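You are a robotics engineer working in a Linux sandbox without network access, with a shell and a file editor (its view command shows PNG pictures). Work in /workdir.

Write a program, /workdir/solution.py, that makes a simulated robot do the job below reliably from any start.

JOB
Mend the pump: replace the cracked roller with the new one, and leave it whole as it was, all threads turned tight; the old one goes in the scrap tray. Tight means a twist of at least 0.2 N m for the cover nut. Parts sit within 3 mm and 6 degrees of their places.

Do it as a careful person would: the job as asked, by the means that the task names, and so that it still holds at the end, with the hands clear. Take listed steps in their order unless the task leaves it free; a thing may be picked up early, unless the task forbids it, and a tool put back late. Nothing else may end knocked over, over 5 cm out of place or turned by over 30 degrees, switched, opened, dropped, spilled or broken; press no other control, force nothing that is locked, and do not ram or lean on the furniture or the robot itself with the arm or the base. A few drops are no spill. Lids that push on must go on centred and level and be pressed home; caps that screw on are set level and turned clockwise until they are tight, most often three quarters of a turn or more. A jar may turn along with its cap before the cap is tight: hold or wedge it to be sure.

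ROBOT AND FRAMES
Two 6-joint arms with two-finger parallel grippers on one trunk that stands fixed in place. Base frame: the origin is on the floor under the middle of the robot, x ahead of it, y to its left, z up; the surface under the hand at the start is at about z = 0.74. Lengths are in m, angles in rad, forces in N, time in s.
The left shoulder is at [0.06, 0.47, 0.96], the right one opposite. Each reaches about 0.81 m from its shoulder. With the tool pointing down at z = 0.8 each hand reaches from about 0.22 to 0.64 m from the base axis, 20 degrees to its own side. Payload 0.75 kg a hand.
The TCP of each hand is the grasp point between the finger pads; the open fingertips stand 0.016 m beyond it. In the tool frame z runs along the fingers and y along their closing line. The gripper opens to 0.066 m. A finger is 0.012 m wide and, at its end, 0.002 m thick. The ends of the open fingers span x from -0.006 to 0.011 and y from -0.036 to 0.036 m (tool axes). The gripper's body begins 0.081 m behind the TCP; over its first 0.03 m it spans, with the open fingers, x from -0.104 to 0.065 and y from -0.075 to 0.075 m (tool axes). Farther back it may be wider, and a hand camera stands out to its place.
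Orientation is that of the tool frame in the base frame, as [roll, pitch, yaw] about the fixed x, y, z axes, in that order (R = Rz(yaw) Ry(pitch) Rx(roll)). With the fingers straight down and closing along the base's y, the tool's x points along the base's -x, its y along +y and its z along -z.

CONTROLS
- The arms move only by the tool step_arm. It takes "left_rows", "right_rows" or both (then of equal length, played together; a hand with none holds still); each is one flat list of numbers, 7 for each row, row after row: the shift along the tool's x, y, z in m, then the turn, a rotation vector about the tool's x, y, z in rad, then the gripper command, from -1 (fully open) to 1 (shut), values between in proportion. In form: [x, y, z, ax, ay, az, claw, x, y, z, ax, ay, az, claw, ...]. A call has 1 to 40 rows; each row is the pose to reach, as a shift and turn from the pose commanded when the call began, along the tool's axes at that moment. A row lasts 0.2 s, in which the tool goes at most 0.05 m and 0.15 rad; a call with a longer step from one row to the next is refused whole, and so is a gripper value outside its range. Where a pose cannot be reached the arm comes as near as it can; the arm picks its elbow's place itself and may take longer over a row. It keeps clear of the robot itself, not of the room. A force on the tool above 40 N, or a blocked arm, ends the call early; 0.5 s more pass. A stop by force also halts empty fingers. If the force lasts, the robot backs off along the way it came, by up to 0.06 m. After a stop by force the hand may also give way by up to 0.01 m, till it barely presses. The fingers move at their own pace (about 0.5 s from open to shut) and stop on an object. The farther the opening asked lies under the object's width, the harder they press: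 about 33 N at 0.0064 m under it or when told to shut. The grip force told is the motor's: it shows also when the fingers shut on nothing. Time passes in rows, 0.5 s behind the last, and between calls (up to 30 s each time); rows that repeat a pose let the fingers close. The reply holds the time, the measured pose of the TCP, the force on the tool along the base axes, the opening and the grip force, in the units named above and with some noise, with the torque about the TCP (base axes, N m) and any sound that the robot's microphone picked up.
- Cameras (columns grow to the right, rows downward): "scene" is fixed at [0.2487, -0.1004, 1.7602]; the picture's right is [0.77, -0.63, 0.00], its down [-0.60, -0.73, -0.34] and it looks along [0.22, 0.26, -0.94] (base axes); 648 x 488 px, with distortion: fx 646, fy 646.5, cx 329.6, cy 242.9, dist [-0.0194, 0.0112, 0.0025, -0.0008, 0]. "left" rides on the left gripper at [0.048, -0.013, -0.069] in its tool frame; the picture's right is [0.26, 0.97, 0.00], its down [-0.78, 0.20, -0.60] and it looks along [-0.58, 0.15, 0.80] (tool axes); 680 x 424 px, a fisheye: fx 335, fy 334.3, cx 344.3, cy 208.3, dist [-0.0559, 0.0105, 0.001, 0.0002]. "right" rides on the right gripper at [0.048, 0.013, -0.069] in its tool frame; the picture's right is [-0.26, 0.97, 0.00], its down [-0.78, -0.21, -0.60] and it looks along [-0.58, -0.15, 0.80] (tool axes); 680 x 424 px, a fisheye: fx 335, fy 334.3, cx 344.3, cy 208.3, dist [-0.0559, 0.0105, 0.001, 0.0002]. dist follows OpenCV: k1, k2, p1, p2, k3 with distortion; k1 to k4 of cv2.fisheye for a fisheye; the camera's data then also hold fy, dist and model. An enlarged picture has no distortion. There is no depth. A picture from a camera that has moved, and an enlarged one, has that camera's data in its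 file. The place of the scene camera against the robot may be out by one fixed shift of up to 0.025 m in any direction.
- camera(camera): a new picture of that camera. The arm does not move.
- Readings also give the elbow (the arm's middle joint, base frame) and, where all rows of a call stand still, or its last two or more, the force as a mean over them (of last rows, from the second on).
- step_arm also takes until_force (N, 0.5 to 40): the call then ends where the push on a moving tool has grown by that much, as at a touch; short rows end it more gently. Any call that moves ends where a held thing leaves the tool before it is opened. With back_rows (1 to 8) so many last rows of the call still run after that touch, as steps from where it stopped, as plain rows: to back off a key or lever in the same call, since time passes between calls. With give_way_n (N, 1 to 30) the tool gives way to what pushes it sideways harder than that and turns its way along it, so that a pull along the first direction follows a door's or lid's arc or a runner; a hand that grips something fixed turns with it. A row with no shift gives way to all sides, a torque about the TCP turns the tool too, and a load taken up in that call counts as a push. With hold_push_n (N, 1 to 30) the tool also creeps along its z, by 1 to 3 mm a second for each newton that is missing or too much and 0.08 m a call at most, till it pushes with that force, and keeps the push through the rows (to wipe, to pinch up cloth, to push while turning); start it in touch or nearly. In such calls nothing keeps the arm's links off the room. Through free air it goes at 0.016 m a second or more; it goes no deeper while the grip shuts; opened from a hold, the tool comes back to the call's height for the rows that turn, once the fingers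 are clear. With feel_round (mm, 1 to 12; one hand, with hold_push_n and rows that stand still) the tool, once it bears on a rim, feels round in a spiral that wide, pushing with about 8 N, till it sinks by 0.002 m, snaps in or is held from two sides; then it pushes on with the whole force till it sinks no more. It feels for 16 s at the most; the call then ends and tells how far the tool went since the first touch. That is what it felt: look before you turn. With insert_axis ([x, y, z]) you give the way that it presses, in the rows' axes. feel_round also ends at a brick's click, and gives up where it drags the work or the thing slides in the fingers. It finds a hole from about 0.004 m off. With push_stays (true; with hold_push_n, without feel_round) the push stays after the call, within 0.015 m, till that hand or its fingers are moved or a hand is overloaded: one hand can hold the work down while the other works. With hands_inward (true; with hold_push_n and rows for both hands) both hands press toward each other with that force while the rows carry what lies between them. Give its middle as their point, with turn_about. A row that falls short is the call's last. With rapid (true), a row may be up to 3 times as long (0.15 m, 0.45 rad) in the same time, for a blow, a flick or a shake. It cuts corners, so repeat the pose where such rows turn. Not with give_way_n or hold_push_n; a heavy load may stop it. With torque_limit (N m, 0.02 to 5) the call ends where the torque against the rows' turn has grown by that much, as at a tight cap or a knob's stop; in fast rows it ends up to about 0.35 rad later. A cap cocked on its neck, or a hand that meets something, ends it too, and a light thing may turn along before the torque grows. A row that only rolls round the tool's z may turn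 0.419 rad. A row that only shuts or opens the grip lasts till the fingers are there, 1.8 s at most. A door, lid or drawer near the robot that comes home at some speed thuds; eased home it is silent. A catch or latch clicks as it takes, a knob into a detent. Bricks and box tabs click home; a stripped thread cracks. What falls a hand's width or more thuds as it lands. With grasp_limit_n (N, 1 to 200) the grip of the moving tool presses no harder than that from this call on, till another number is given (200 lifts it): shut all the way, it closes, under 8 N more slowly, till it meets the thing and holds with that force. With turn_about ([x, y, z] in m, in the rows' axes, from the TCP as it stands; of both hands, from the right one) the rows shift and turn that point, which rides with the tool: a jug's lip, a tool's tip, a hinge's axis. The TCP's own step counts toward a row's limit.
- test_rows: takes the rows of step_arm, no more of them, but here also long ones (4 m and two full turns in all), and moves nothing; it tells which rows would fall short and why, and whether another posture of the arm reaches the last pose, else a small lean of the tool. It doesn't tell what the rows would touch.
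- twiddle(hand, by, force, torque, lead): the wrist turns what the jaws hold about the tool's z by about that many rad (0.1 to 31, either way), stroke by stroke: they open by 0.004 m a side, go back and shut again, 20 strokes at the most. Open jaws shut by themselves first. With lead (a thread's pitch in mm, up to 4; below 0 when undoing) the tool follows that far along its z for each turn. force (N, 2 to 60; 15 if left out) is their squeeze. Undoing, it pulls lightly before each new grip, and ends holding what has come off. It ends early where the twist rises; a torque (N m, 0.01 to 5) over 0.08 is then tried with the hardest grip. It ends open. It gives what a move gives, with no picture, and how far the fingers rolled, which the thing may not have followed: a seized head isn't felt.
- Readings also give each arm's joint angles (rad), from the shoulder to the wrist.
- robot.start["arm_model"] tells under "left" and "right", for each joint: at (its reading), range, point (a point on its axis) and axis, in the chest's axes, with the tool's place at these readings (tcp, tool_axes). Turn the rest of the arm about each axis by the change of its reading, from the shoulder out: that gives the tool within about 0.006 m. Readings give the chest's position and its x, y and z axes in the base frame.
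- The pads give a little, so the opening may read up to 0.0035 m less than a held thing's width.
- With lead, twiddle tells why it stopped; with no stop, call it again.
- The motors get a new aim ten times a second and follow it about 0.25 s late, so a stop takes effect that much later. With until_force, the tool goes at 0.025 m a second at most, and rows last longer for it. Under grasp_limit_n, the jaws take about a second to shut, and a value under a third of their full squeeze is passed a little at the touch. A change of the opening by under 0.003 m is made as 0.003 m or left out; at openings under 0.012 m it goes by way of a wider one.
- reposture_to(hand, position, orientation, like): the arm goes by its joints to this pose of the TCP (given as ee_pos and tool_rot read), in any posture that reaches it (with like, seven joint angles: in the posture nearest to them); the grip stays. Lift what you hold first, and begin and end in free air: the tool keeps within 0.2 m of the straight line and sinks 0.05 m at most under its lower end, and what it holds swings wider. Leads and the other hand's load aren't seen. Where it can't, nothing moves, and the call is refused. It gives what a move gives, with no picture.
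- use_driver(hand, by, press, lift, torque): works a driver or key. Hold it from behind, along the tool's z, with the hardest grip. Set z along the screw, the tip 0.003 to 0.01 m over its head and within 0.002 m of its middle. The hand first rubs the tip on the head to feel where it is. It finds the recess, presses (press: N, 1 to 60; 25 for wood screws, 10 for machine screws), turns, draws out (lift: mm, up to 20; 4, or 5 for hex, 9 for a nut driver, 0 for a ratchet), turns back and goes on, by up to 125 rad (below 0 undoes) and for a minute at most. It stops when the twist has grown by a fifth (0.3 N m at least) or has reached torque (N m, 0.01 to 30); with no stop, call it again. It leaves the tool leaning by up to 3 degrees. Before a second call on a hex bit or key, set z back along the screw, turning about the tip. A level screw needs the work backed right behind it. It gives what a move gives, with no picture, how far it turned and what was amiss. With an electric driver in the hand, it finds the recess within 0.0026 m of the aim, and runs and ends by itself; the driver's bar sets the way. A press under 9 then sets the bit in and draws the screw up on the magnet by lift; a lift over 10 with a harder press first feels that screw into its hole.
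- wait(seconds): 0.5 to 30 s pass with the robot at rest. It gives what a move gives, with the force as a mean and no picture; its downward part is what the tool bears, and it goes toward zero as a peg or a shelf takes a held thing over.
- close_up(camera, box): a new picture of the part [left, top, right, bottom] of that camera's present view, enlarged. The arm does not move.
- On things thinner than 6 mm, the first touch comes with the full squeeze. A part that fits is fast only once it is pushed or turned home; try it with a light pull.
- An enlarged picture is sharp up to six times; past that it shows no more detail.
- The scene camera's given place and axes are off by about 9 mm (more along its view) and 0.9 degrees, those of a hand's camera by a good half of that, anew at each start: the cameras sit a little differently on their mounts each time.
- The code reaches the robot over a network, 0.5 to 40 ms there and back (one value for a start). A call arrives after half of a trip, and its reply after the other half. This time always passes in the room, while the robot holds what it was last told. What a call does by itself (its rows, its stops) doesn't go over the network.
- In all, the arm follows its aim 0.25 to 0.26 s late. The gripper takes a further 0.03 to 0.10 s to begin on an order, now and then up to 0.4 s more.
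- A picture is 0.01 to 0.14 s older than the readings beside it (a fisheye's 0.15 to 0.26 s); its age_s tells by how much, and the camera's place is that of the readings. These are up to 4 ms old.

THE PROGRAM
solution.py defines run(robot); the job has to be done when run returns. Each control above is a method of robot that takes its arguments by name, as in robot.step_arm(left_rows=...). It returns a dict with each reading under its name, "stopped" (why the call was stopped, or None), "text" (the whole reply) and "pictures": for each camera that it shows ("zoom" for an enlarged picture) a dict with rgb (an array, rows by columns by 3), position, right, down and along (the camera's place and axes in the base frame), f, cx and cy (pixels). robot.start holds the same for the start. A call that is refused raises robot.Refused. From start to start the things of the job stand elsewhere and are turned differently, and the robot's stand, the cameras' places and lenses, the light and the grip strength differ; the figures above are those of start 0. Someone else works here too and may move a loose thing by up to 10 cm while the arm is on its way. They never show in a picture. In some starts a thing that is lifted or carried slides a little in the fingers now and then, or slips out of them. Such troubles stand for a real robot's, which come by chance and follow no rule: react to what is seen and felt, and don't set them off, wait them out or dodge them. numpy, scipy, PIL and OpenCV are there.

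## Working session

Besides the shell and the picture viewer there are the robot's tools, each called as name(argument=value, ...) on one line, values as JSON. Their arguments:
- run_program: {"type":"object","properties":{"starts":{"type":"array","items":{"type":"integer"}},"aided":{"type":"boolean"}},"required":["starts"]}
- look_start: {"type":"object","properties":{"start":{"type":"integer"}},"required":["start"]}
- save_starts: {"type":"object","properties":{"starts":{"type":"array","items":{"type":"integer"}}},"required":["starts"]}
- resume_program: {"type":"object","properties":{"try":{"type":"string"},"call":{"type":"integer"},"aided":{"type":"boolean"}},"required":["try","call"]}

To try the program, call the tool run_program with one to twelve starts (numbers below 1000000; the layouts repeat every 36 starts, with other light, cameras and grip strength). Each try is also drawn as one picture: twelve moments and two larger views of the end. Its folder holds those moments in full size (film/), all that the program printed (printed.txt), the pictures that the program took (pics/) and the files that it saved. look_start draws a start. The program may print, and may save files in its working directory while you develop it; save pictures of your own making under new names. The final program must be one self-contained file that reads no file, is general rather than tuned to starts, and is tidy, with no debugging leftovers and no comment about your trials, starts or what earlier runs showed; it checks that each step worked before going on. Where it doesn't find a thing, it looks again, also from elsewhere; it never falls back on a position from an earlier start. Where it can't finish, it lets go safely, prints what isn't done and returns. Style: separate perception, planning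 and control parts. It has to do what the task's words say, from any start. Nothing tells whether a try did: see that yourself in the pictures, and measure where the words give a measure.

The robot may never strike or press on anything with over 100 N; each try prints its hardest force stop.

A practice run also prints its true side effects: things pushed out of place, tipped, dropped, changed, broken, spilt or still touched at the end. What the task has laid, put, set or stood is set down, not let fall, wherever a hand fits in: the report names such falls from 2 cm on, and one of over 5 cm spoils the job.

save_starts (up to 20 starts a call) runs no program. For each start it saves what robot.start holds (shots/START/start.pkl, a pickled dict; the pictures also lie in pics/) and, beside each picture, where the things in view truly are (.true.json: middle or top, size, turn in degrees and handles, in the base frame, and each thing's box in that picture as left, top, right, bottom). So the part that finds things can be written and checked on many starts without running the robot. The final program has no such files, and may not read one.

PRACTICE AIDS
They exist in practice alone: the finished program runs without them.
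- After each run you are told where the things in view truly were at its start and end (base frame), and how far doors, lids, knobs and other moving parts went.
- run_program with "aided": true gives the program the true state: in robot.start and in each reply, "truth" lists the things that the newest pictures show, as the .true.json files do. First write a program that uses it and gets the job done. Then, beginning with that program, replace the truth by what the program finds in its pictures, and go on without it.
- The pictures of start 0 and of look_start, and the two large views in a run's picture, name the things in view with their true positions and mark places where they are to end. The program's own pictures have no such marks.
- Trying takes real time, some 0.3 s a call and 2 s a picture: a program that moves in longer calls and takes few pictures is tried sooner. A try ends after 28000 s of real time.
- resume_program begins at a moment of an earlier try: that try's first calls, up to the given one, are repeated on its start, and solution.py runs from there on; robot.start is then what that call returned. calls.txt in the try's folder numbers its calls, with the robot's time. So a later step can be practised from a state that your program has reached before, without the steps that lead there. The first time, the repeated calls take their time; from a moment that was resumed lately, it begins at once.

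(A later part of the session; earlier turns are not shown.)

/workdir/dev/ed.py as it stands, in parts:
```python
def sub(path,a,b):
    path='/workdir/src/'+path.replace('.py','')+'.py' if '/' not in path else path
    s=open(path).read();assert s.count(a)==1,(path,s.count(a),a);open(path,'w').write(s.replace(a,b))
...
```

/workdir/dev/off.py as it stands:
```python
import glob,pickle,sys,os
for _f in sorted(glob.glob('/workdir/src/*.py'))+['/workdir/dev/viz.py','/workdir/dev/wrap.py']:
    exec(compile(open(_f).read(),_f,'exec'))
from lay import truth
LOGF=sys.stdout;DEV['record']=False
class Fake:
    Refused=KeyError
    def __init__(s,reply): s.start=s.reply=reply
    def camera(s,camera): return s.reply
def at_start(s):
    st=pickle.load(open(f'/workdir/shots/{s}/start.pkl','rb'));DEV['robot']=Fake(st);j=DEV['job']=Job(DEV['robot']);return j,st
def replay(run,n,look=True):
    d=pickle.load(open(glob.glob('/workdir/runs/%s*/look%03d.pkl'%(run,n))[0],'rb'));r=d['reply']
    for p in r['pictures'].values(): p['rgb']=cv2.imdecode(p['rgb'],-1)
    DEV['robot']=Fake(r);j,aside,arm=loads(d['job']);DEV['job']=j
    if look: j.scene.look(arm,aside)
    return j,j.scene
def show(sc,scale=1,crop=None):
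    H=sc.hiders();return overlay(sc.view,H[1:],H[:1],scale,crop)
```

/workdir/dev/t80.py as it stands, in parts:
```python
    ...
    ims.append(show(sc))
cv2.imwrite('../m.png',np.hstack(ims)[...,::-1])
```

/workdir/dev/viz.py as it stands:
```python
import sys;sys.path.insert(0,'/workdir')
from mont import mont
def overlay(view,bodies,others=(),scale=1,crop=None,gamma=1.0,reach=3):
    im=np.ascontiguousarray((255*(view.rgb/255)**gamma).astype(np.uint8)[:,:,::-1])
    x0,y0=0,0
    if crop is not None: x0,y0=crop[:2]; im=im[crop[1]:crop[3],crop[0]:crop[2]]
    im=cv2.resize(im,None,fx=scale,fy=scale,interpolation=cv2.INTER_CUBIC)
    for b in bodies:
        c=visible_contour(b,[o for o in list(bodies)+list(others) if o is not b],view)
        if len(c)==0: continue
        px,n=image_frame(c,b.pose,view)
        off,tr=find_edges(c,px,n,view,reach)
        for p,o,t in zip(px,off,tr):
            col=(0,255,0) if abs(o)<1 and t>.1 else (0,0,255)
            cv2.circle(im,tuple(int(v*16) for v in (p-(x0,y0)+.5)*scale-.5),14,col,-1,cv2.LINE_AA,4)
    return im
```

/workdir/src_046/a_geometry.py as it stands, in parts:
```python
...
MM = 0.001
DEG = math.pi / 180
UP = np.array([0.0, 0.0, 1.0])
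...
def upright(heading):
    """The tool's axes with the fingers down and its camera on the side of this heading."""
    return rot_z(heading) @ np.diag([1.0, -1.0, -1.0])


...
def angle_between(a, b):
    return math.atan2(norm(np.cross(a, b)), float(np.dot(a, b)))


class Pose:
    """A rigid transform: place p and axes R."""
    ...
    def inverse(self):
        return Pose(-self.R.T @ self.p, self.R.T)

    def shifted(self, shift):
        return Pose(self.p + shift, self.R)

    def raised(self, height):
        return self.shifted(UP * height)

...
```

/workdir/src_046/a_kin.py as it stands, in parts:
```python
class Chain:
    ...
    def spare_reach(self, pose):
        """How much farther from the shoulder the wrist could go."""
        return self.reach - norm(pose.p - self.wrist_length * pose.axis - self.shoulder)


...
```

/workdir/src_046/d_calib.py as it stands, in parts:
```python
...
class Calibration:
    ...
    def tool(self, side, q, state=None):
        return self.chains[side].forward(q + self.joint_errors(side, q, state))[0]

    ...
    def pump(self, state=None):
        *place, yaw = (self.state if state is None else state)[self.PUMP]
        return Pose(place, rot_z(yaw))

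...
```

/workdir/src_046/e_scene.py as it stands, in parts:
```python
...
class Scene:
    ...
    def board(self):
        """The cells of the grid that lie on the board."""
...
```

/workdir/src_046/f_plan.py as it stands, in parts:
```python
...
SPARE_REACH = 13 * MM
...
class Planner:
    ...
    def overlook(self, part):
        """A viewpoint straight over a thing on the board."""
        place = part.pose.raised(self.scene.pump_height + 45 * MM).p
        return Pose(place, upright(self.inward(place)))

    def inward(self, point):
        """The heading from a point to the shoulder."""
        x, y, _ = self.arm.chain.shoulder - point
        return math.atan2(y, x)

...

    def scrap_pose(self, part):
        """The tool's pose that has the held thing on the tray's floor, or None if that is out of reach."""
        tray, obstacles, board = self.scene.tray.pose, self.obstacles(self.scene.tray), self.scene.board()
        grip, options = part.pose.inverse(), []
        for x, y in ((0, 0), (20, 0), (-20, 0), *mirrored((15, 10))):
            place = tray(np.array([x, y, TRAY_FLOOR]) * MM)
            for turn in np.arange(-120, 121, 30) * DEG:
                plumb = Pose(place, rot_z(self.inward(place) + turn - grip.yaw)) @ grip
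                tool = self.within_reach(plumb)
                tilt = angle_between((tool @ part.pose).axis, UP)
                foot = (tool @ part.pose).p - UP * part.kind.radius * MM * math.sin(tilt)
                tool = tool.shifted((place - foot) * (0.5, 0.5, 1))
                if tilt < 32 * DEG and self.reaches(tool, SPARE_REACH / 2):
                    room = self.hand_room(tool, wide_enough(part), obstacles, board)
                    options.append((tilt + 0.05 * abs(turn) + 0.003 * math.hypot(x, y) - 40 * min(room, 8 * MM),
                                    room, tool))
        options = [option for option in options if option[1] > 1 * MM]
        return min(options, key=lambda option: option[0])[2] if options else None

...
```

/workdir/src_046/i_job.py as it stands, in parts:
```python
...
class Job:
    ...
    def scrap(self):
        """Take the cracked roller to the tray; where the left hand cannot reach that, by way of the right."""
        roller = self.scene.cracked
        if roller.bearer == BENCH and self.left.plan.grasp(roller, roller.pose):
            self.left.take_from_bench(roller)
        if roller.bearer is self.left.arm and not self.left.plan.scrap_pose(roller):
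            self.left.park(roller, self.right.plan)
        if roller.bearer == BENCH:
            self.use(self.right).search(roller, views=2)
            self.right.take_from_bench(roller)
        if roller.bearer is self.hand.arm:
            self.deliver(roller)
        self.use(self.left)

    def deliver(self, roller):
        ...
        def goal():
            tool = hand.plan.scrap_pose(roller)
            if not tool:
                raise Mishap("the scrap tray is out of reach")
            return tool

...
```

View /workdir/m.png

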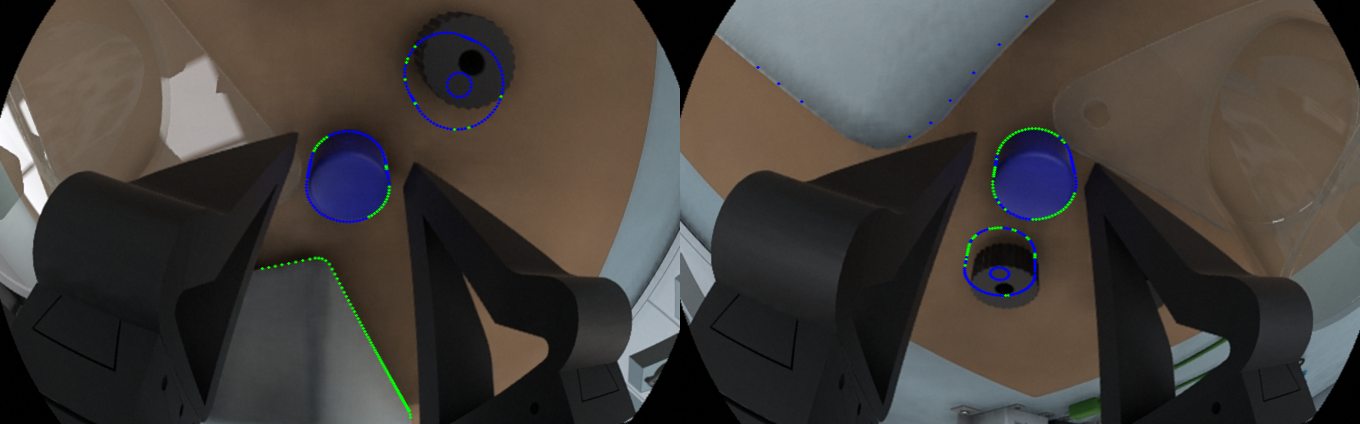

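```bash
cd /workdir/dev; cat t17.py; cat ../src/a_kin.py; cat ../lay.py
```

```text
exec(open('/workdir/dev/off.py').read())
LOGF=open('/dev/null','w');ims=[]
def tp(t): return Pose(t.get('centre',t.get('top'))[:2]+[.75],rot_z(t['yaw']*DEG))
for s in map(int,sys.argv[1:]) if sys.argv[1:] else range(36):
    j,st=at_start(s);sc=j.scene;arm=j.left.arm;g=truth(s);P=j.left.plan;t0=time.time()
    sc.pump=tp(g('pump drive')[0]);sc.calibration.doubt_pump(0,0,sc.pump)
    sc.put(sc.spare,BENCH,tp([t for t in g('roller') if t['centre'][2]<0.8][0]));sc.put(sc.tray,BENCH,tp((g('scrap') or g('scrap tray'))[0]))
    B=tp(g('blue kit board')[0]) if g('blue kit board') else None
    if B is None:
        v=View(st['pictures']['scene']);fl=Chart(v,.75,[]).layer('board',0);sc.floor=fl;bd=sc.board()
    else:
        l=B.inverse()(np.dstack([GRID,GRID[...,:1]*0]));bd=(abs(l[...,0])<.297)&(abs(l[...,1])<.157)
    pts=np.column_stack([GRID.reshape(-1,2),np.full(GRID.size//2,.75)])
    if os.environ.get('SEED'):
        rng=np.random.default_rng(s+100*int(os.environ['SEED']));edt=ndimage.distance_transform_edt(bd)*CELL
        for th in [sc.spare] if rng.random()<.7 else [sc.tray]:
            for _ in range(200):
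                q=th.pose.shifted((*rng.uniform(-.07,.07,2),0));sk=q(th.kind.prisms[0].skin()*(MM,MM,0))
                if at_cells(edt,sk).min()>.01 and clearance(sk,P.obstacles(th)).min()>.02: th.pose=q;break
    sc.floor=np.where(bd&(clearance(pts,P.obstacles()).reshape(bd.shape)>.012),1.,-1.)
    out=[s];p0=sc.pump
    for _ in range(3):
        d=P.tow()
        if d: sc.pump=towed(sc.pump,*d);sc.pump_shift=sc.pump.p-p0.p;out.append('tow %s %d -> %d mm %d deg'%(d[0].name[:5],norm(d[1])*1000,norm(sc.pump.p-p0.p)*1000,(sc.pump.yaw-p0.yaw)/DEG))
    out.append("lean %.1f"%(angle_between(P.seat_grip(sc.nuts[1]).axis,-UP)/DEG))
    def hold(p,h=j.left,T=None):
        T=T or h.plan.seat_grip(p);h.arm.q=wrap(h.arm.joints_for(T));sc.put(p,h.arm,sc.pose_of(p))
    far=0
    try:
        for p in (*sc.nuts[::-1],sc.cover,sc.cap,sc.plate):
            if not P.reaches(P.seat_grip(p),.01): out.append('UNREACH '+p.name)
            hold(p);sc.put(p,BENCH,P.parking(p));far=max(far,norm(p.pose.p[:2]-(.06,.47)))
        sc.cracked.seat=spot(0,-25,82);sc.cracked.fitted();sc.parts+=[Part('r',ROLLER,spot(*q,82)).fitted() for q in PINS[1:]];hold(sc.cracked)
        T=P.scrap_pose(sc.cracked)
        if T: out.append('L%d'%(angle_between(T.axis,-UP)/DEG))
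        else:
            q=P.parking(sc.cracked,j.right.plan);out.append('hand%d'%(angle_between(q.axis,UP)/DEG));sc.put(sc.cracked,BENCH,Pose(q.p));T=j.right.plan.grasp(sc.cracked,sc.cracked.pose);out.append('Rg%d'%(angle_between(T.axis,-UP)/DEG));hold(sc.cracked,j.right,T)
            T=j.right.plan.scrap_pose(sc.cracked);out.append('R%d'%(angle_between(T.axis,-UP)/DEG) if T else 'NO R');sc.put(sc.cracked,BENCH,Pose(q.p))
        T=P.grasp(sc.spare,sc.spare.pose);out.append('spare %d h%d room %d'%(angle_between(T.axis,-UP)/DEG,wrap(T.yaw-P.inward(T.p))/DEG,1000*P.hand_room(T,.033,P.obstacles(sc.spare),sc.board())) if T else 'NO SPARE GRASP')
    except Mishap as e: out.append(str(e))
    print(*out,'far %d'%(far*1000),'%.0fs'%(time.time()-t0))
    im=np.dstack([sc.board()*150+50,bd*0+50,bd*0+50]).astype(np.uint8)
    for b,c in [(b,(255,255,255)) for b in P.obstacles()]: im[clearance(pts,[b]).reshape(bd.shape)<0]=c
    im[np.abs(np.linalg.norm(GRID-(.06,.47),axis=2)-.58)<.002]=(0,0,255)
    im=np.ascontiguousarray(im[30:180,50:300][::-1,::-1]);cv2.putText(im,str(s),(3,14),0,.5,(0,255,0));ims.append(im)
mont(ims,6,250)


class Chain:
    """The kinematics of one arm, from the model that the robot gives."""

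    def __init__(self, model, chest):
        self.used = [j for j, axis in enumerate(model["axis"]) if norm(axis) > 0]
        self.at = np.array(model["at"])[self.used]
        self.range = np.array(model["range"])[self.used]
        self.points = chest(np.array(model["point"])[self.used])
        self.axes = unit(np.array(model["axis"])[self.used] @ chest.R.T)
        self.tool = chest @ Pose(model["tcp"], rot(rotvec(np.array(model["tool_axes"]).T)))
        self.shoulder = self.points[1]
        self.reach = norm(self.points[2] - self.points[1]) + norm(self.points[4] - self.points[2])
        self.wrist_length = norm(self.tool.p - self.points[4])

    def forward(self, q):
        """The tool's pose and the Jacobian (shift, turn) at joint angles q."""
        turns = Rotation.from_rotvec(self.axes * (q - self.at)[:, None]).as_matrix()
        p, R, points, axes = np.zeros(3), np.eye(3), [], []
        for point, axis, turn in zip(self.points, self.axes, turns):
            points.append(R @ point + p)
            axes.append(R @ axis)
            p, R = p + R @ (point - turn @ point), R @ turn
        pose = Pose(p, R) @ self.tool
        return pose, np.vstack([np.cross(axes, pose.p - np.array(points)).T, np.array(axes).T])

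    def inverse(self, target, q):
        """The joint angles near q that give the pose, or come nearest to it."""
        for _ in range(30):
            pose, jacobian = self.forward(q)
            miss = difference(target, pose)
            if np.abs(miss).max() < 1e-6:
                break
            damping = 1e-7 + 0.05 * miss[:3] @ miss[:3]
            step = np.linalg.solve(jacobian.T @ jacobian + damping * np.eye(6), jacobian.T @ miss)
            q = q + step / max(1.0, np.abs(step).max() / 0.4)
        return q

    def spare_reach(self, pose):
        """How much farther from the shoulder the wrist could go."""
        return self.reach - norm(pose.p - self.wrist_length * pose.axis - self.shoulder)


def difference(a, b):
    """Shift and turn that take pose b to pose a."""
    return np.concatenate([a.p - b.p, rotvec(a.R @ b.R.T)])


def nudged(pose, change, pivot):
    return pose.turned(change[3:], pivot).shifted(change[:3])


def spread(shift, turn, axes=np.eye(3)):
    """A covariance of shift and turn from their sizes along and about the given axes."""
    frame = np.kron(np.eye(2), axes)
    return frame @ np.diag(np.concatenate([np.ones(3) * shift, np.ones(3) * turn]) ** 2) @ frame.T
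import json,pickle,numpy as np
def truth(s):
    T={}
    for c in ['scene','left','right']:
        for t in json.load(open(f'/workdir/shots/{s%36}/pics/000_{c}.true.json'))['things']:
            k=(t['name'],tuple(t.get('centre',t.get('top',[]))))
            T[k]=t
    return lambda n:[t for k,t in T.items() if k[0]==n]
if __name__=='__main__':
  L=np.array([.06,.47]);R=np.array([.06,-.47])
  for s in range(36):
    g=truth(s)
    p=g('pump drive')[0]; c=np.array(p['centre'][:2]); y=np.radians(p['yaw']); u=np.array([np.cos(y),np.sin(y)])
    sp=[t for t in g('roller') if t['centre'][2]<0.8][0]['centre'][:2]
    tr=g('scrap')
    f=lambda q:'%3d/%3d'%(np.linalg.norm(q-L)*1000,np.linalg.norm(q-R)*1000)
    print(s,'c',f(c),'nutR',f(c+.082*u),'nutL',f(c-.082*u),'sp',f(np.array(sp)),'tray',f(np.array(tr[0]['top'][:2])) if tr else None, tr[0]['top'][:2] if tr else '')
```

```bash
cd /workdir/dev; time python3 t17.py 2>&1 | cut -c1-150
```

```text
0 lean 0.0 hand0 Rg0 R2 spare 0 h0 room 19 far 412 4s
1 lean 0.0 L12 spare 0 h-84 room 7 far 524 13s
2 lean 0.0 L13 spare 0 h0 room 27 far 498 4s
3 lean 0.0 L11 spare 0 h0 room 22 far 528 10s
4 lean 0.0 L17 spare 0 h0 room 16 far 529 6s
5 lean 0.0 L20 spare 0 h0 room 23 far 556 13s
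6 lean 0.0 L21 spare 0 h0 room 44 far 576 12s
7 lean 0.0 L26 spare 0 h0 room 14 far 484 7s
8 tow left  41 -> 39 mm 5 deg lean 0.0 hand0 Rg0 R18 spare 0 h0 room 20 far 518 6s
9 lean 0.0 L9 spare 0 h0 room 26 far 461 2s
10 lean 0.0 L16 spare 0 h36 room 11 far 492 8s
11 lean 1.0 L21 spare 0 h0 room 12 far 524 3s
12 tow left  34 -> 31 mm 5 deg lean 0.0 hand0 Rg0 R2 spare 0 h0 room 26 far 509 11s
13 lean 0.0 L0 spare 0 h0 room 9 far 528 5s
14 lean 0.0 hand0 Rg0 R0 spare 0 h0 room 26 far 519 11s
15 lean 0.0 hand11 Rg0 R0 spare 0 h0 room 31 far 570 11s
16 lean 0.0 L24 spare 0 h0 room 12 far 524 3s
17 lean 0.0 L8 spare 0 h0 room 15 far 432 4s
18 lean 0.0 hand0 Rg0 R0 spare 4 h-78 room 8 far 549 3s
19 lean 0.0 L9 spare 12 h0 room 9 far 520 7s
20 lean 0.0 L16 spare 0 h0 room 24 far 471 4s
21 lean 0.0 L18 spare 0 h-6 room 14 far 518 3s
22 lean 0.0 L0 spare 0 h0 room 23 far 481 5s
23 lean 0.0 L2 spare 0 h0 room 20 far 491 11s
24 lean 0.0 L32 spare 7 h35 room 1 far 528 11s
25 lean 0.0 L25 spare 0 h0 room 26 far 528 5s
26 lean 0.0 L14 spare 3 h-144 room 8 far 493 10s
27 lean 2.0 hand0 Rg0 R0 spare 0 h0 room 44 far 520 5s
28 tow left  55 -> 54 mm 4 deg lean 0.0 hand2 Rg0 R29 spare 0 h0 room 35 far 556 14s
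29 tow right 25 -> 16 mm -8 deg lean 0.0 hand0 Rg0 R0 spare 0 h0 room 16 far 478 7s
30 lean 0.0 L0 spare 0 h0 room 22 far 471 5s
31 lean 0.0 hand0 Rg0 R0 spare 0 h0 room 26 far 517 5s
32 lean 0.0 L11 spare 0 h0 room 25 far 500 6s
33 lean 0.0 L0 spare 0 h0 room 47 far 513 4s
34 lean 0.0 L28 spare 0 h0 room 11 far 473 3s
35 tow left  48 -> 45 mm 8 deg lean 0.0 hand0 Rg0 R1 spare 16 h-6 room 12 far 489 5s
real	4m9.509s
user	4m5.699s
sys	0m0.353s
```

```bash
cd /workdir; grep -n "see_on_bench scrap tray\|no longer" runs/046_start177/log.txt | cut -c1-170; grep -l "no longer where\|has moved" runs/*/log.txt | tr '\n' ' '; echo; sed -n 40,62p runs/046_start168/log.txt | cut -c1-170; ls runs/046_start177 | grep -v pkl
```

```text
16: = see_on_bench scrap tray -> True 
199:= see_on_bench scrap tray -> False TRUE [-56. 185.   0.] y-65 t0 | est [-34.  195.4  -6.9] y110 t0.3
200:MISHAP Mishap('the scrap tray is no longer where it was') t=498
225: = see_on_bench scrap tray? -> True 
234: = see_on_bench scrap tray? -> True TRUE [-56. 185.   0.] y-65 t0 | est [-56.  186.5   0.8] y114 t0.0
564:= see_on_bench scrap tray? -> True TRUE [-53. 186.   0.] y-66 t0 | est [-52.9 187.1   0.8] y114 t0.1
572:= see_on_bench scrap tray? -> True TRUE [-53. 186.   0.] y-66 t0 | est [-53.6 187.3   1.1] y114 t0.1
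runs/024_start0/log.txt runs/025_start42/log.txt runs/025_start60/log.txt runs/026_start83/log.txt runs/034_start91/log.txt runs/036_start62/log.txt runs/037_start120/log.txt runs/041_start165/log.txt runs/043_start114/log.txt runs/044_start114/log.txt runs/046_start177/log.txt 
 = nut_height right cover nut -> 0.0010 TRUE [ 82.  -0. 101.] y107 t0 | est [ 82.  -0. 101.] y0 t0.0
 ~ settle 3s [-0.7  0.1 -0.2] [ 0.1  0.3 -0. ]
   # look 7 True 1 0.81/112 m55 d[-0.6 -0.4  0.1] [ 0.   0.  -0.7]
   . fit right cover nut NUT 0.99/89 m88 d[ 0.  -0.1  1.4] [ 0.1 -0.  -0. ]
  = offset_from_seat right cover nut -> [0.  0.  2.4] TRUE [ 82.  -0. 103.] y-147 t0 | est [ 82.   0. 101.] y0 t0.0
 = nut_height right cover nut -> 0.0024 TRUE [ 82.  -0. 103.] y-147 t0 | est [ 82.   -0.  102.4] y0 t0.0
 ~ settle 4s [ 0.5 -0.4  1.2] [-0.1 -0.1  0.2]
   # look 8 True 1 0.84/117 m63 d[-0.5 -0.2 -0.2] [ 0.  -0.   0.1]
   . fit right cover nut NUT 1.00/86 m86 d[ 0.  -0.1  1.3] [ 0. -0.  0.]
  = offset_from_seat right cover nut -> [0.  0.  3.7] TRUE [ 81.  -0. 104.] y-40 t0 | est [ 82.   -0.  102.4] y0 t0.0
 = nut_height right cover nut -> 0.0037 TRUE [ 81.  -0. 104.] y-40 t0 | est [ 82.    0.  103.7] y0 t0.0
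   # look 9 True 1 0.79/113 m56 d[-1.2 -0.3 -0. ] [ 0.   0.  -0.6]
   . fit right cover nut NUT 0.97/88 m86 d[ 0.  -0.1  1.3] [ 0.  -0.1 -0. ]
  = offset_from_seat right cover nut -> [0.1 0.  5. ] TRUE [ 82.   0. 105.] y72 t0 | est [ 82.    0.  103.7] y0 t0.0
 = nut_height right cover nut -> 0.0050 TRUE [ 82.   0. 105.] y72 t0 | est [ 82.   0. 105.] y0 t0.0
   # look 10 False 2 0.32/43 m-63 d[-2.3 -1.4 -0.1] [-0.   0.  -1.6]
MISHAP Mishap('the pump does not show') t=181
> get_clear t=181
 > search t=182
  # look 11 True 2 0.97/390 m351 d[-9.4 -7.   0. ] [0.  0.  4.5]
STEP 2 take off the right cover nut t=188.5
> unscrew right cover nut t=188
 # look 12 True 1 0.85/130 m89 d[-0.7  0.5 -0.2] [ 0.  -0.  -0.1]
calls.txt
film
film.png
log.txt
pics
printed.txt
solution.py
```

```bash
cd /workdir/dev; cat > t81.py <<'E'
from off import *
import off; off.LOGF=open('/dev/null','w')
S=pickle.load(open('../runs/046_start168/sends.pkl','rb'))
j,sc=replay('046_start168',5)
for side,t,aim,q,F,Tq,_,w,op in S:
    if 60<t<215 and side=='left':
        T=sc.pump.inverse()@sc.calibration.tool('left',q)
        print('%.1f'%t,T.p*1000,'y%.0f tilt %.1f'%(T.yaw/DEG,angle_between(T.axis,-UP)/DEG),F,'w%.1f'%(op*1000))
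for n in range(4,16):
    j,sc=replay('046_start168',n,False)
    d=pickle.load(open('../runs/046_start168/look%03d.pkl'%n,'rb'))['reply']
    print(n,d['time_s'],[(a['name'],a['centre'],a['yaw']) for a in d['truth'] if a['name']=='pump drive'])
ims=[]
for n in (6,9,10,12):
    j,sc=replay('046_start168',n);ims.append(show(sc))
cv2.imwrite('../m.png',np.vstack([np.hstack(ims[:2]),np.hstack(ims[2:])]))
E
python3 t81.py
```

```text
60.4 [ 82.    0.9 122.3] y150 tilt 0.0 [-2.5  2.2  0.7] w31.4
61.3 [ 80.6  -0.2 121.4] y150 tilt 0.3 [ 4.6 -5.9 -0.7] w31.4
62.3 [ 81.8   0.1 122.9] y150 tilt 0.3 [ 3.5 -3.6 -1.6] w31.4
72.9 [ 83.6  -0.5 124.7] y150 tilt 0.4 [ 1.3 -1.6  1.1] w31.2
74.0 [ 82.8  -1.6 123.5] y150 tilt 0.2 [ 1.7 -2.2  0.8] w31.2
74.9 [ 83.7  -3.4 123.5] y149 tilt 0.2 [ 2.8 -1.7 -0.2] w31.2
75.9 [ 82.6  -2.8 123.3] y149 tilt 0.3 [ 1.7 -1.5 -0.7] w31.2
86.6 [ 83.3  -2.6 125. ] y149 tilt 0.2 [-1.7  3.   0.4] w30.7
87.5 [ 81.8  -2.9 124.3] y149 tilt 0.5 [-2.7  4.1  0.3] w30.7
88.4 [ 84.2  -0.6 125. ] y149 tilt 0.3 [-1.   0.1  2.3] w30.9
89.3 [ 82.4  -2.1 125.3] y149 tilt 0.4 [ 0.3  0.1 -1. ] w30.7
99.8 [ 83.   -2.5 123.8] y149 tilt 0.2 [-0.2  0.9  0.6] w30.7
100.9 [ 82.   -3.8 121.5] y149 tilt 0.2 [ 5.3 -5.3 -0.9] w30.7
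101.8 [ 82.4  -3.1 124.8] y149 tilt 0.1 [ 2.5 -3.  -1.4] w30.7
112.4 [ 82.6  -2.7 126.8] y149 tilt 0.5 [-1.   1.5  0.8] w31.4
113.3 [ 82.7  -2.6 126.8] y149 tilt 0.5 [-2.4  2.2  0.1] w31.4
114.2 [ 83.9  -2.5 125.9] y148 tilt 0.5 [-3.1  3.9  0.4] w31.4
115.1 [ 82.   -4.1 125.1] y148 tilt 0.2 [-0.2  1.4  0.7] w31.4
116.0 [ 83.2  -2.8 126.2] y149 tilt 0.1 [-3.5  4.4 -1.1] w31.4
127.1 [ 83.1  -3.8 124.7] y149 tilt 0.2 [-1.9  1.2 -0.4] w31.4
137.7 [ 83.3  -4.8 121.6] y149 tilt 0.3 [-0.3 -0.2 -0.8] w31.4
138.6 [ 83.2  -4.3 121.9] y149 tilt 0.3 [ 2.7 -2.8 -0.9] w31.4
139.5 [ 83.   -4.3 124.2] y149 tilt 0.3 [ 1.7 -2.  -1.8] w31.4
140.4 [ 83.9  -2.7 127.9] y148 tilt 1.1 [ 3.1 -3.2 -1.5] w31.4
141.3 [ 83.   -3.2 127. ] y148 tilt 0.4 [-3.3  3.1 -0.7] w31.4
152.8 [ 82.1  -4.  125.4] y149 tilt 0.3 [-0.4  0.3  0.4] w30.7
153.9 [ 82.2  -4.2 125.1] y149 tilt 0.2 [ 2.9 -3.5 -1.6] w30.7
154.9 [ 83.2  -5.  125.4] y148 tilt 0.3 [ 2.3 -3.4 -1.3] w30.7
155.8 [ 83.3  -5.2 127.2] y148 tilt 0.3 [ 2.4 -3.5 -1.8] w30.7
166.4 [ 82.2  -7.5 126.9] y148 tilt 0.3 [-1.2  1.7 -0.4] w31.4
167.3 [ 82.1  -7.5 127. ] y148 tilt 0.3 [-0.2  1.1  0.5] w31.4
168.2 [ 83.8  -5.2 130.4] y148 tilt 0.1 [-3.2  3.   0.3] w31.4
169.1 [ 82.9  -6.3 126.4] y148 tilt 0.1 [ 0.2 -0.5  1.1] w31.4
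170.0 [ 82.9  -5.7 127.3] y148 tilt 0.1 [-2.5  3.5 -0.1] w31.4
180.7 [ 85.1  -8.5 129. ] y148 tilt 0.2 [-1.7  0.   1. ] w31.4
182.5 [ 85.8  -8.  132.9] y148 tilt 0.1 [-2.5  4.2 -1.2] w36.3
183.8 [ 85.8  -8.4 214.4] y148 tilt 0.0 [ 0.3 -1.3 -1.3] w36.3
188.5 [ -19.5 -134.9  304.2] y-87 tilt 0.9 [ 2.6 -2.4  1.3] w36.3
189.6 [ -19.6 -135.1  304.2] y-87 tilt 0.9 [ 2.4 -2.2  0.7] w36.3
192.9 [ 88.5  -5.4 209. ] y-177 tilt 0.8 [-4.   4.6 -0.9] w36.3
194.9 [ 87.8  -5.8 165.4] y-177 tilt 1.0 [-0.1 -0.3  0.7] w36.3
196.9 [ 90.2  -7.8 125.2] y-177 tilt 0.2 [ 1.1 -0.8  1.4] w36.3
197.9 [ 88.8  -9.3 123.9] y-178 tilt 0.3 [ 1.2 -1.7 -1.4] w36.3
198.8 [ 91.9  -7.1 130.4] y-177 tilt 0.4 [ 0.   0.1 -0.7] w36.3
199.7 [ 90.   -9.4 126.8] y-178 tilt 0.2 [ 0.6 -1.6  0.8] w36.3
200.6 [ 91.   -7.4 128.5] y-178 tilt 0.3 [-3.5  3.8  0.2] w36.3
201.5 [ 90.4  -7.6 126.8] y-177 tilt 0.1 [-0.7 -0.6  1. ] w36.3
203.8 [ 88.8  -9.9 126.2] y152 tilt 0.6 [-1.   0.9 -0.7] w36.3
204.7 [ 91.3  -7.9 128.7] y152 tilt 0.2 [ 2.2 -3.1 -0.6] w36.3
205.6 [ 90.6  -8.6 126.6] y152 tilt 0.1 [ 3.  -3.8 -1.5] w36.3
4 35.6 [('pump drive', [0.414, 0.143, 0.821], -93.0)]
5 41.4 [('pump drive', [0.414, 0.143, 0.821], -93.0)]
6 72.9 [('pump drive', [0.412, 0.143, 0.821], -94.0)]
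7 99.8 [('pump drive', [0.411, 0.143, 0.821], -94.0)]
8 127.1 [('pump drive', [0.411, 0.142, 0.821], -94.0)]
9 152.8 [('pump drive', [0.41, 0.142, 0.821], -95.0)]
10 180.7 [('pump drive', [0.401, 0.136, 0.821], -91.0)]
11 188.5 [('pump drive', [0.401, 0.136, 0.821], -91.0)]
12 194.9 [('pump drive', [0.401, 0.136, 0.821], -91.0)]
13 201.5 [('pump drive', [0.401, 0.136, 0.821], -91.0)]
14 227.1 [('pump drive', [0.401, 0.136, 0.821], -91.0)]
15 232.8 [('pump drive', [0.401, 0.136, 0.821], -91.0)]
```

View /workdir/m.png

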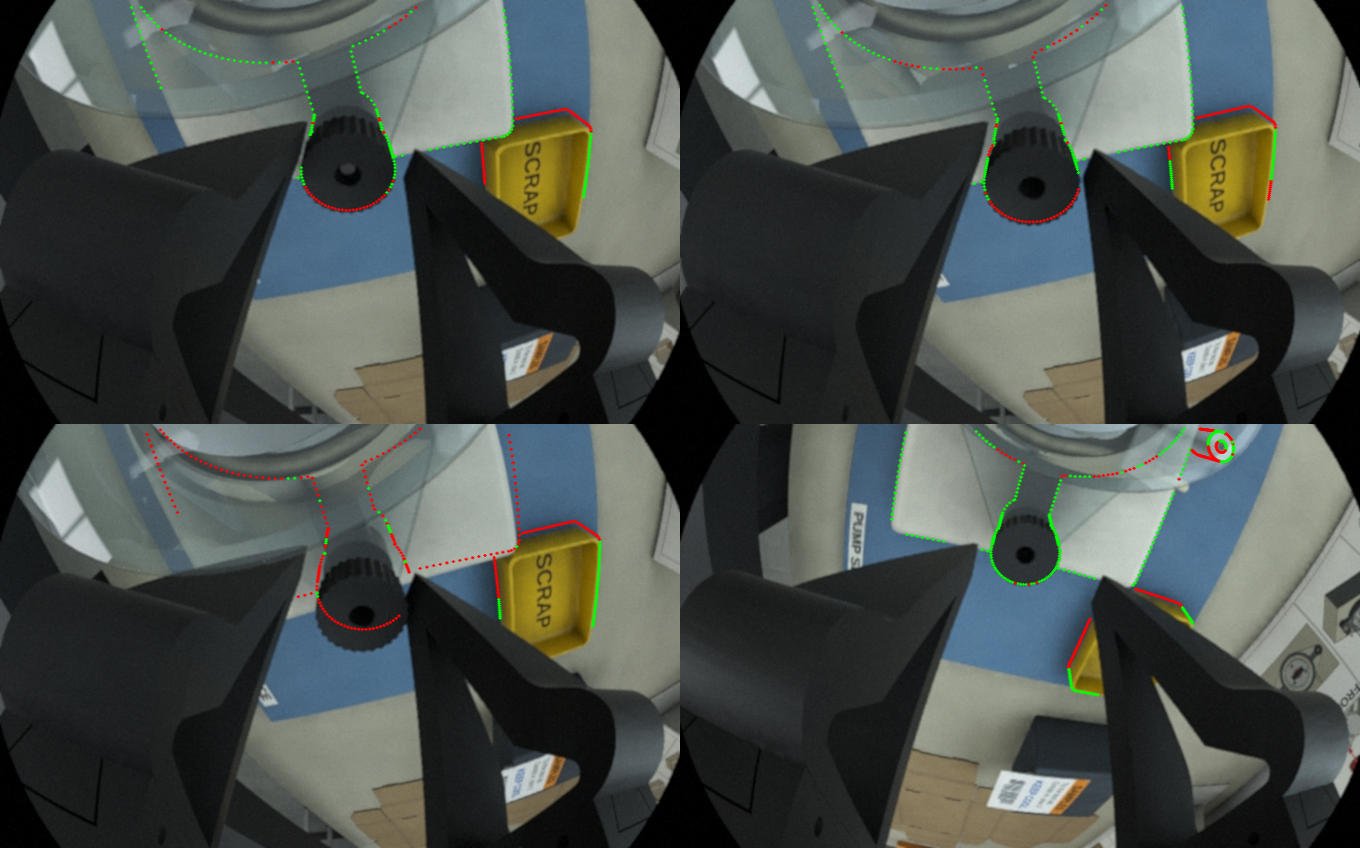

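```bash
cd /workdir/dev; cat > e90.py <<'E'
from ed import *
sub('f_plan','''        """A viewpoint straight over a thing on the board."""
        place = part.pose.raised(self.scene.pump_height + 45 * MM).p
        return Pose(place, upright(self.inward(place)))
''','''        """A viewpoint over a thing on the bench, or as near to that as the upright hand gets."""
        place = part.pose.raised(self.scene.pump_height + 45 * MM).p
        pose = Pose(place, upright(self.inward(place)))
        return pose.shifted(pose.R[:, 0] * max(0.0, SPARE_REACH - self.arm.chain.spare_reach(pose)))
''')
sub('f_plan','def scrap_pose(self, part):','def scrap_pose(self, part, most_tilt):')
sub('f_plan','if tilt < 32 * DEG and','if tilt < most_tilt and')
sub('i_job','not self.left.plan.scrap_pose(roller):','not self.left.plan.scrap_pose(roller, 32 * DEG):')
sub('i_job','tool = hand.plan.scrap_pose(roller)','tool = hand.plan.scrap_pose(roller, 42 * DEG)')
E
python3 e90.py; cd ..; cat src/a_geometry.py src/c_fit.py
```

```text
"""Mend the dosing pump: swap the cracked roller for the new one and close the pump up again.

Parts of the program: geometry, shapes of the things, perception, planning, control, the job.
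All poses are in the base frame as the working arm reads it. The hand camera tells where the
pump and the parts lie in that frame, afresh at every place, which cancels the arm's own errors.
"""
import math
from dataclasses import dataclass, field, replace
from functools import cache, partial

import cv2
import numpy as np
from scipy import ndimage
from scipy.spatial import ConvexHull
from scipy.spatial.transform import Rotation

# ============================================================================ geometry

MM = 0.001
DEG = math.pi / 180
UP = np.array([0.0, 0.0, 1.0])


def unit(v):
    v = np.asarray(v, float)
    return v / np.maximum(np.linalg.norm(v, axis=-1, keepdims=True), 1e-12)


def norm(v):
    return float(np.linalg.norm(v))


def wrap(angle, period=2 * math.pi):
    return (angle + period / 2) % period - period / 2


def ramp(values, low, high):
    return np.clip((values - low) / (high - low), 0, 1)


def circle(radius, count, first=0.0):
    angles = first + np.arange(count) * 2 * math.pi / count
    return radius * np.column_stack([np.cos(angles), np.sin(angles)])


def rot(vector):
    return Rotation.from_rotvec(np.asarray(vector, float)).as_matrix()


def rot_z(angle):
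    return rot(UP * angle)


def upright(heading):
    """The tool's axes with the fingers down and its camera on the side of this heading."""
    return rot_z(heading) @ np.diag([1.0, -1.0, -1.0])


def rotvec(matrix):
    return Rotation.from_matrix(matrix).as_rotvec()


def swing(a, b):
    """The smallest rotation that takes direction a to direction b."""
    axis = np.cross(a, b)
    return rot(unit(axis) * math.atan2(norm(axis), float(np.dot(a, b))))


def angle_between(a, b):
    return math.atan2(norm(np.cross(a, b)), float(np.dot(a, b)))


class Pose:
    """A rigid transform: place p and axes R."""

    def __init__(self, p=(0, 0, 0), R=np.eye(3)):
        self.p, self.R = np.array(p, float), np.array(R, float)

    def __matmul__(self, other):
        return Pose(self.R @ other.p + self.p, self.R @ other.R)

    def __call__(self, points):
        return np.asarray(points, float) @ self.R.T + self.p

    def inverse(self):
        return Pose(-self.R.T @ self.p, self.R.T)

    def shifted(self, shift):
        return Pose(self.p + shift, self.R)

    def raised(self, height):
        return self.shifted(UP * height)

    def spun(self, angle):
        return Pose(self.p, rot_z(angle) @ self.R)

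    def turned(self, vector, about):
        turn = rot(vector)
        return Pose(about + turn @ (self.p - about), turn @ self.R)

    @property
    def axis(self):
        return self.R[:, 2]

    @property
    def yaw(self):
        return math.atan2(self.R[1, 0], self.R[0, 0])


# ============================================================================ perception: pictures and contours

class View:
    """One picture with its lens and the pose of its camera (x right, y down, z ahead)."""

    def __init__(self, picture, pose=None):
        self.rgb = np.asarray(picture["rgb"], np.float32)
        self.smooth = cv2.GaussianBlur(self.rgb, (0, 0), 0.8)
        self.pose = pose or camera_pose(picture)
        self.focal = np.array([picture["f"], picture.get("fy", picture["f"])], float)
        self.centre = np.array([picture["cx"], picture["cy"]], float) - PIXEL_MIDDLE
        self.model, self.dist = picture.get("model"), np.asarray(picture.get("dist", np.zeros(5)), float)
        self.size = np.array(self.rgb.shape[1::-1])

    def project(self, points):
        """Pixels of points; far outside the picture for those that the lens cannot see."""
        local = (np.asarray(points, float) - self.pose.p) @ self.pose.R
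        xy = local[..., :2] / np.maximum(local[..., 2:], 1e-6)
        r = np.maximum(np.linalg.norm(xy, axis=-1, keepdims=True), 1e-9)
        if self.model == "fisheye":
            theta = np.arctan(r)
            xy = xy / r * theta * np.polyval([*self.dist[3::-1], 1], theta ** 2)
            xy = np.where(theta > FISHEYE_RIM, 1e3, xy)
        elif self.model:
            k1, k2, p1, p2 = self.dist[:4]
            x, y = xy[..., :1], xy[..., 1:]
            skew = np.concatenate([2 * p1 * x * y + p2 * (r ** 2 + 2 * x ** 2),
                                   2 * p2 * x * y + p1 * (r ** 2 + 2 * y ** 2)], axis=-1)
            xy = np.where(r > 1.2, 1e3, xy * (1 + k1 * r ** 2 + k2 * r ** 4) + skew)
        return xy * self.focal + self.centre

    def inside(self, pixels, margin=2):
        return np.all((pixels >= margin) & (pixels <= self.size - 1 - margin), axis=-1)

    def colours(self, pixels):
        """Colours at a 2-D array of pixels."""
        grid = np.clip(pixels, -10, 5000).astype(np.float32)
        return cv2.remap(self.smooth, grid[..., 0], grid[..., 1], cv2.INTER_LINEAR, borderMode=cv2.BORDER_REPLICATE)


PIXEL_MIDDLE = 0.5
FISHEYE_RIM = 58 * DEG


def camera_pose(picture):
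    axes = np.column_stack([picture["right"], picture["down"], picture["along"]])
    return Pose(picture["position"], rot(rotvec(axes)))


def cast(bodies, eye, rays, skip=None):
    """Distance to the first solid along each ray, and its material.

    skip is (body, numbers): for each ray, the one solid of that body that it passes through.
    """
    depth, material = np.full(len(rays), np.inf), np.zeros(len(rays), int)
    for body in bodies:
        start, local = body.pose.inverse()(eye) / MM, rays @ body.pose.R
        for number, solid in enumerate(body.solids):
            if solid.colour == "glass":
                continue
            t = solid.hit(start, local) * MM
            nearer = t < depth
            if skip is not None and body is skip[0]:
                nearer &= skip[1] != number
            depth[nearer], material[nearer] = t[nearer], MATERIALS.index(solid.colour)
    return depth, material


@dataclass
class Contour:
    """Visible contour points of a body (in its frame) and the step in colour expected across each."""
    points: np.ndarray
    normals: np.ndarray
    step: np.ndarray
    weight: np.ndarray

    def __getitem__(self, chosen):
        return Contour(*(values[chosen] for values in vars(self).values()))

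    def __len__(self):
        return len(self.points)


def visible_contour(body, others, view):
    eye = view.pose.p
    local_eye = body.pose.inverse()(eye) / MM
    pieces = [(k, s, *s.edges(local_eye)) for k, s in enumerate(body.solids) if s.weight]
    points, normals = (np.concatenate([piece[i] for piece in pieces]) for i in (2, 3))
    number, own, weight, shade = np.vstack([
        np.tile([k, MATERIALS.index(s.colour), s.weight, getattr(s, "shade", 0)], (len(p), 1))
        for k, s, p, _ in pieces]).T
    number, own, points = number.astype(int), own.astype(int), points * MM
    probes = body.pose(points + 0.4 * MM * normals) - eye
    depth, behind = cast([body, *others], eye, unit(probes), (body, number))
    step = np.where(shade[:, None], shade[:, None] * PALETTE[MATERIALS.index("white")], PALETTE[own] - PALETTE[behind])
    strength = np.linalg.norm(step, axis=1)
    on_board = (behind == 0) & (PALETTE[own].sum(axis=1) > 250)
    step[on_board] -= 0.7 * step[on_board].mean(axis=1, keepdims=True)
    keep = (depth > np.linalg.norm(probes, axis=1) - 1.5 * MM) & (strength > 55)
    keep &= ((behind != MATERIALS.index("unknown")) | (shade != 0)) & view.inside(view.project(body.pose(points)), 4)
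    return Contour(points, normals, unit(step), weight)[keep]


def image_frame(contour, pose, view):
    """Pixels of the contour points and their outward normals in the picture."""
    points = pose(contour.points)
    along = np.cross(contour.normals @ pose.R.T, unit(points - view.pose.p))
    pixels = view.project(points)
    tangent = unit(view.project(points + 1e-5 * along) - pixels)
    normal = np.column_stack([tangent[:, 1], -tangent[:, 0]])
    outward = view.project(pose(contour.points + 1e-5 * contour.normals)) - pixels
    return pixels, normal * np.sign(np.sum(normal * outward, axis=1))[:, None]


def edge_responses(contour, pixels, normals, view, reach):
    """For each point, how well the picture steps as expected, from reach pixels inside to reach outside."""
    offsets = np.arange(-reach - 1, reach + 1.01, 0.5)
    spots = pixels[:, None] + offsets[:, None] * normals[:, None]
    tangents = (normals[:, ::-1] * (1, -1))[:, None]
    colours = sum(view.colours(spots + side * tangents) for side in (-1.2, 0, 1.2)) / 3
    profile = np.einsum("nkc,nc->nk", colours, contour.step)
    slope = (profile[:, :-2] - profile[:, 2:]) * view.inside(spots[:, 1:-1], 1)
    return offsets[1:-1], slope / (colours.mean(axis=(1, 2))[:, None] + 25)


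def find_edges(contour, pixels, normals, view, reach):
    """Offsets in pixels to the best edge near each point, and how far each can be trusted (0 to 1)."""
    offsets, response = edge_responses(contour, pixels, normals, view, reach)
    middle = response[:, 1:-1]
    peaks = (middle >= response[:, :-2]) & (middle > response[:, 2:]) & (middle > 0)
    score = np.where(peaks, np.sqrt(np.maximum(middle, 0)) * np.exp(-0.5 * (offsets[1:-1] / reach) ** 2), 0)
    rows, best = np.arange(len(pixels)), score.argmax(axis=1) + 1
    before, peak, after = (response[rows, best + i] for i in (-1, 0, 1))
    fine = 0.25 * (before - after) / np.minimum(before - 2 * peak + after, -1e-9)
    trust = np.clip((peak - 0.012) / 0.05, 0, 1) * (score.max(axis=1) > 0)
    return offsets[best] + np.clip(fine, -0.25, 0.25), trust


@dataclass
class Fit:
    """A fitted pose with its uncertainty (shift, turn), and the share and count of contour points found.

    merit is the number of points that show plainly, less that of the others.
    """
    pose: Pose
    share: float
    count: int
    merit: float
    change: np.ndarray
    covariance: np.ndarray

    def surprise(self, doubt):
        """How unlikely the change is for this doubt: the square of so many standard deviations."""
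        return float(self.change @ np.linalg.solve(doubt, self.change))


def fit_body(body, others, views, doubt, pivot, reaches):
    """Move a body till its contour lies on the edges in the views.

    doubt is the covariance of its given pose at the pivot; reaches are the search ranges of the
    rounds, in pixels of a hand camera's plain picture.
    """
    stiffness = np.linalg.inv(doubt)
    change, result = np.zeros(6), Fit(body.pose, 0.0, 0, 0.0, np.zeros(6), doubt)
    for reach in reaches:
        moved = Body(body.solids, nudged(body.pose, change, pivot))
        rows = []
        for view in views:
            contour = visible_contour(moved, others, view)
            if len(contour) < 5:
                continue
            scale = max(1.0, view.focal[0] / 335) ** (1.0 if reach > 3 else 0.5)
            pixels, normals = image_frame(contour, moved.pose, view)
            offsets, trust = find_edges(contour, pixels, normals, view, math.ceil(reach * scale))
            slopes = [np.sum((view.project(nudged(body.pose, change + d, pivot)(contour.points)) - pixels) * normals, 1)
                      for d in np.eye(6) * 1e-5]
            slopes = np.column_stack(slopes) / 1e-5
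            trust = trust * (np.abs(slopes).max(axis=1) < 1e6)
            rows.append(np.column_stack([slopes / scale, offsets / scale, trust, contour.weight]))
        if not rows:
            return result
        rows = np.vstack(rows)
        slopes, (offsets, trust, weight) = rows[:, :6], rows[:, 6:].T
        step, noise = np.zeros(6), EDGE_NOISE * max(1.0, reach / 4)
        for width in np.geomspace(reach, max(0.5, reach / 6), 8):
            w = trust * weight / (1 + ((offsets - slopes @ step) / width) ** 2) ** 2 / noise ** 2
            information = slopes.T @ (slopes * w[:, None]) + stiffness
            step = np.linalg.solve(information, slopes.T @ (w * offsets) - stiffness @ change)
        change = change + step
        good = (np.abs(offsets - slopes @ step) * weight < 1.0) & (trust > 0.1)
        result = Fit(nudged(body.pose, change, pivot), float(np.average(good, weights=weight)), int(good.sum()),
                     float(np.sum(2 * good * trust - 1)), change, np.linalg.inv(information))
    return result


EDGE_NOISE = 1.0
```

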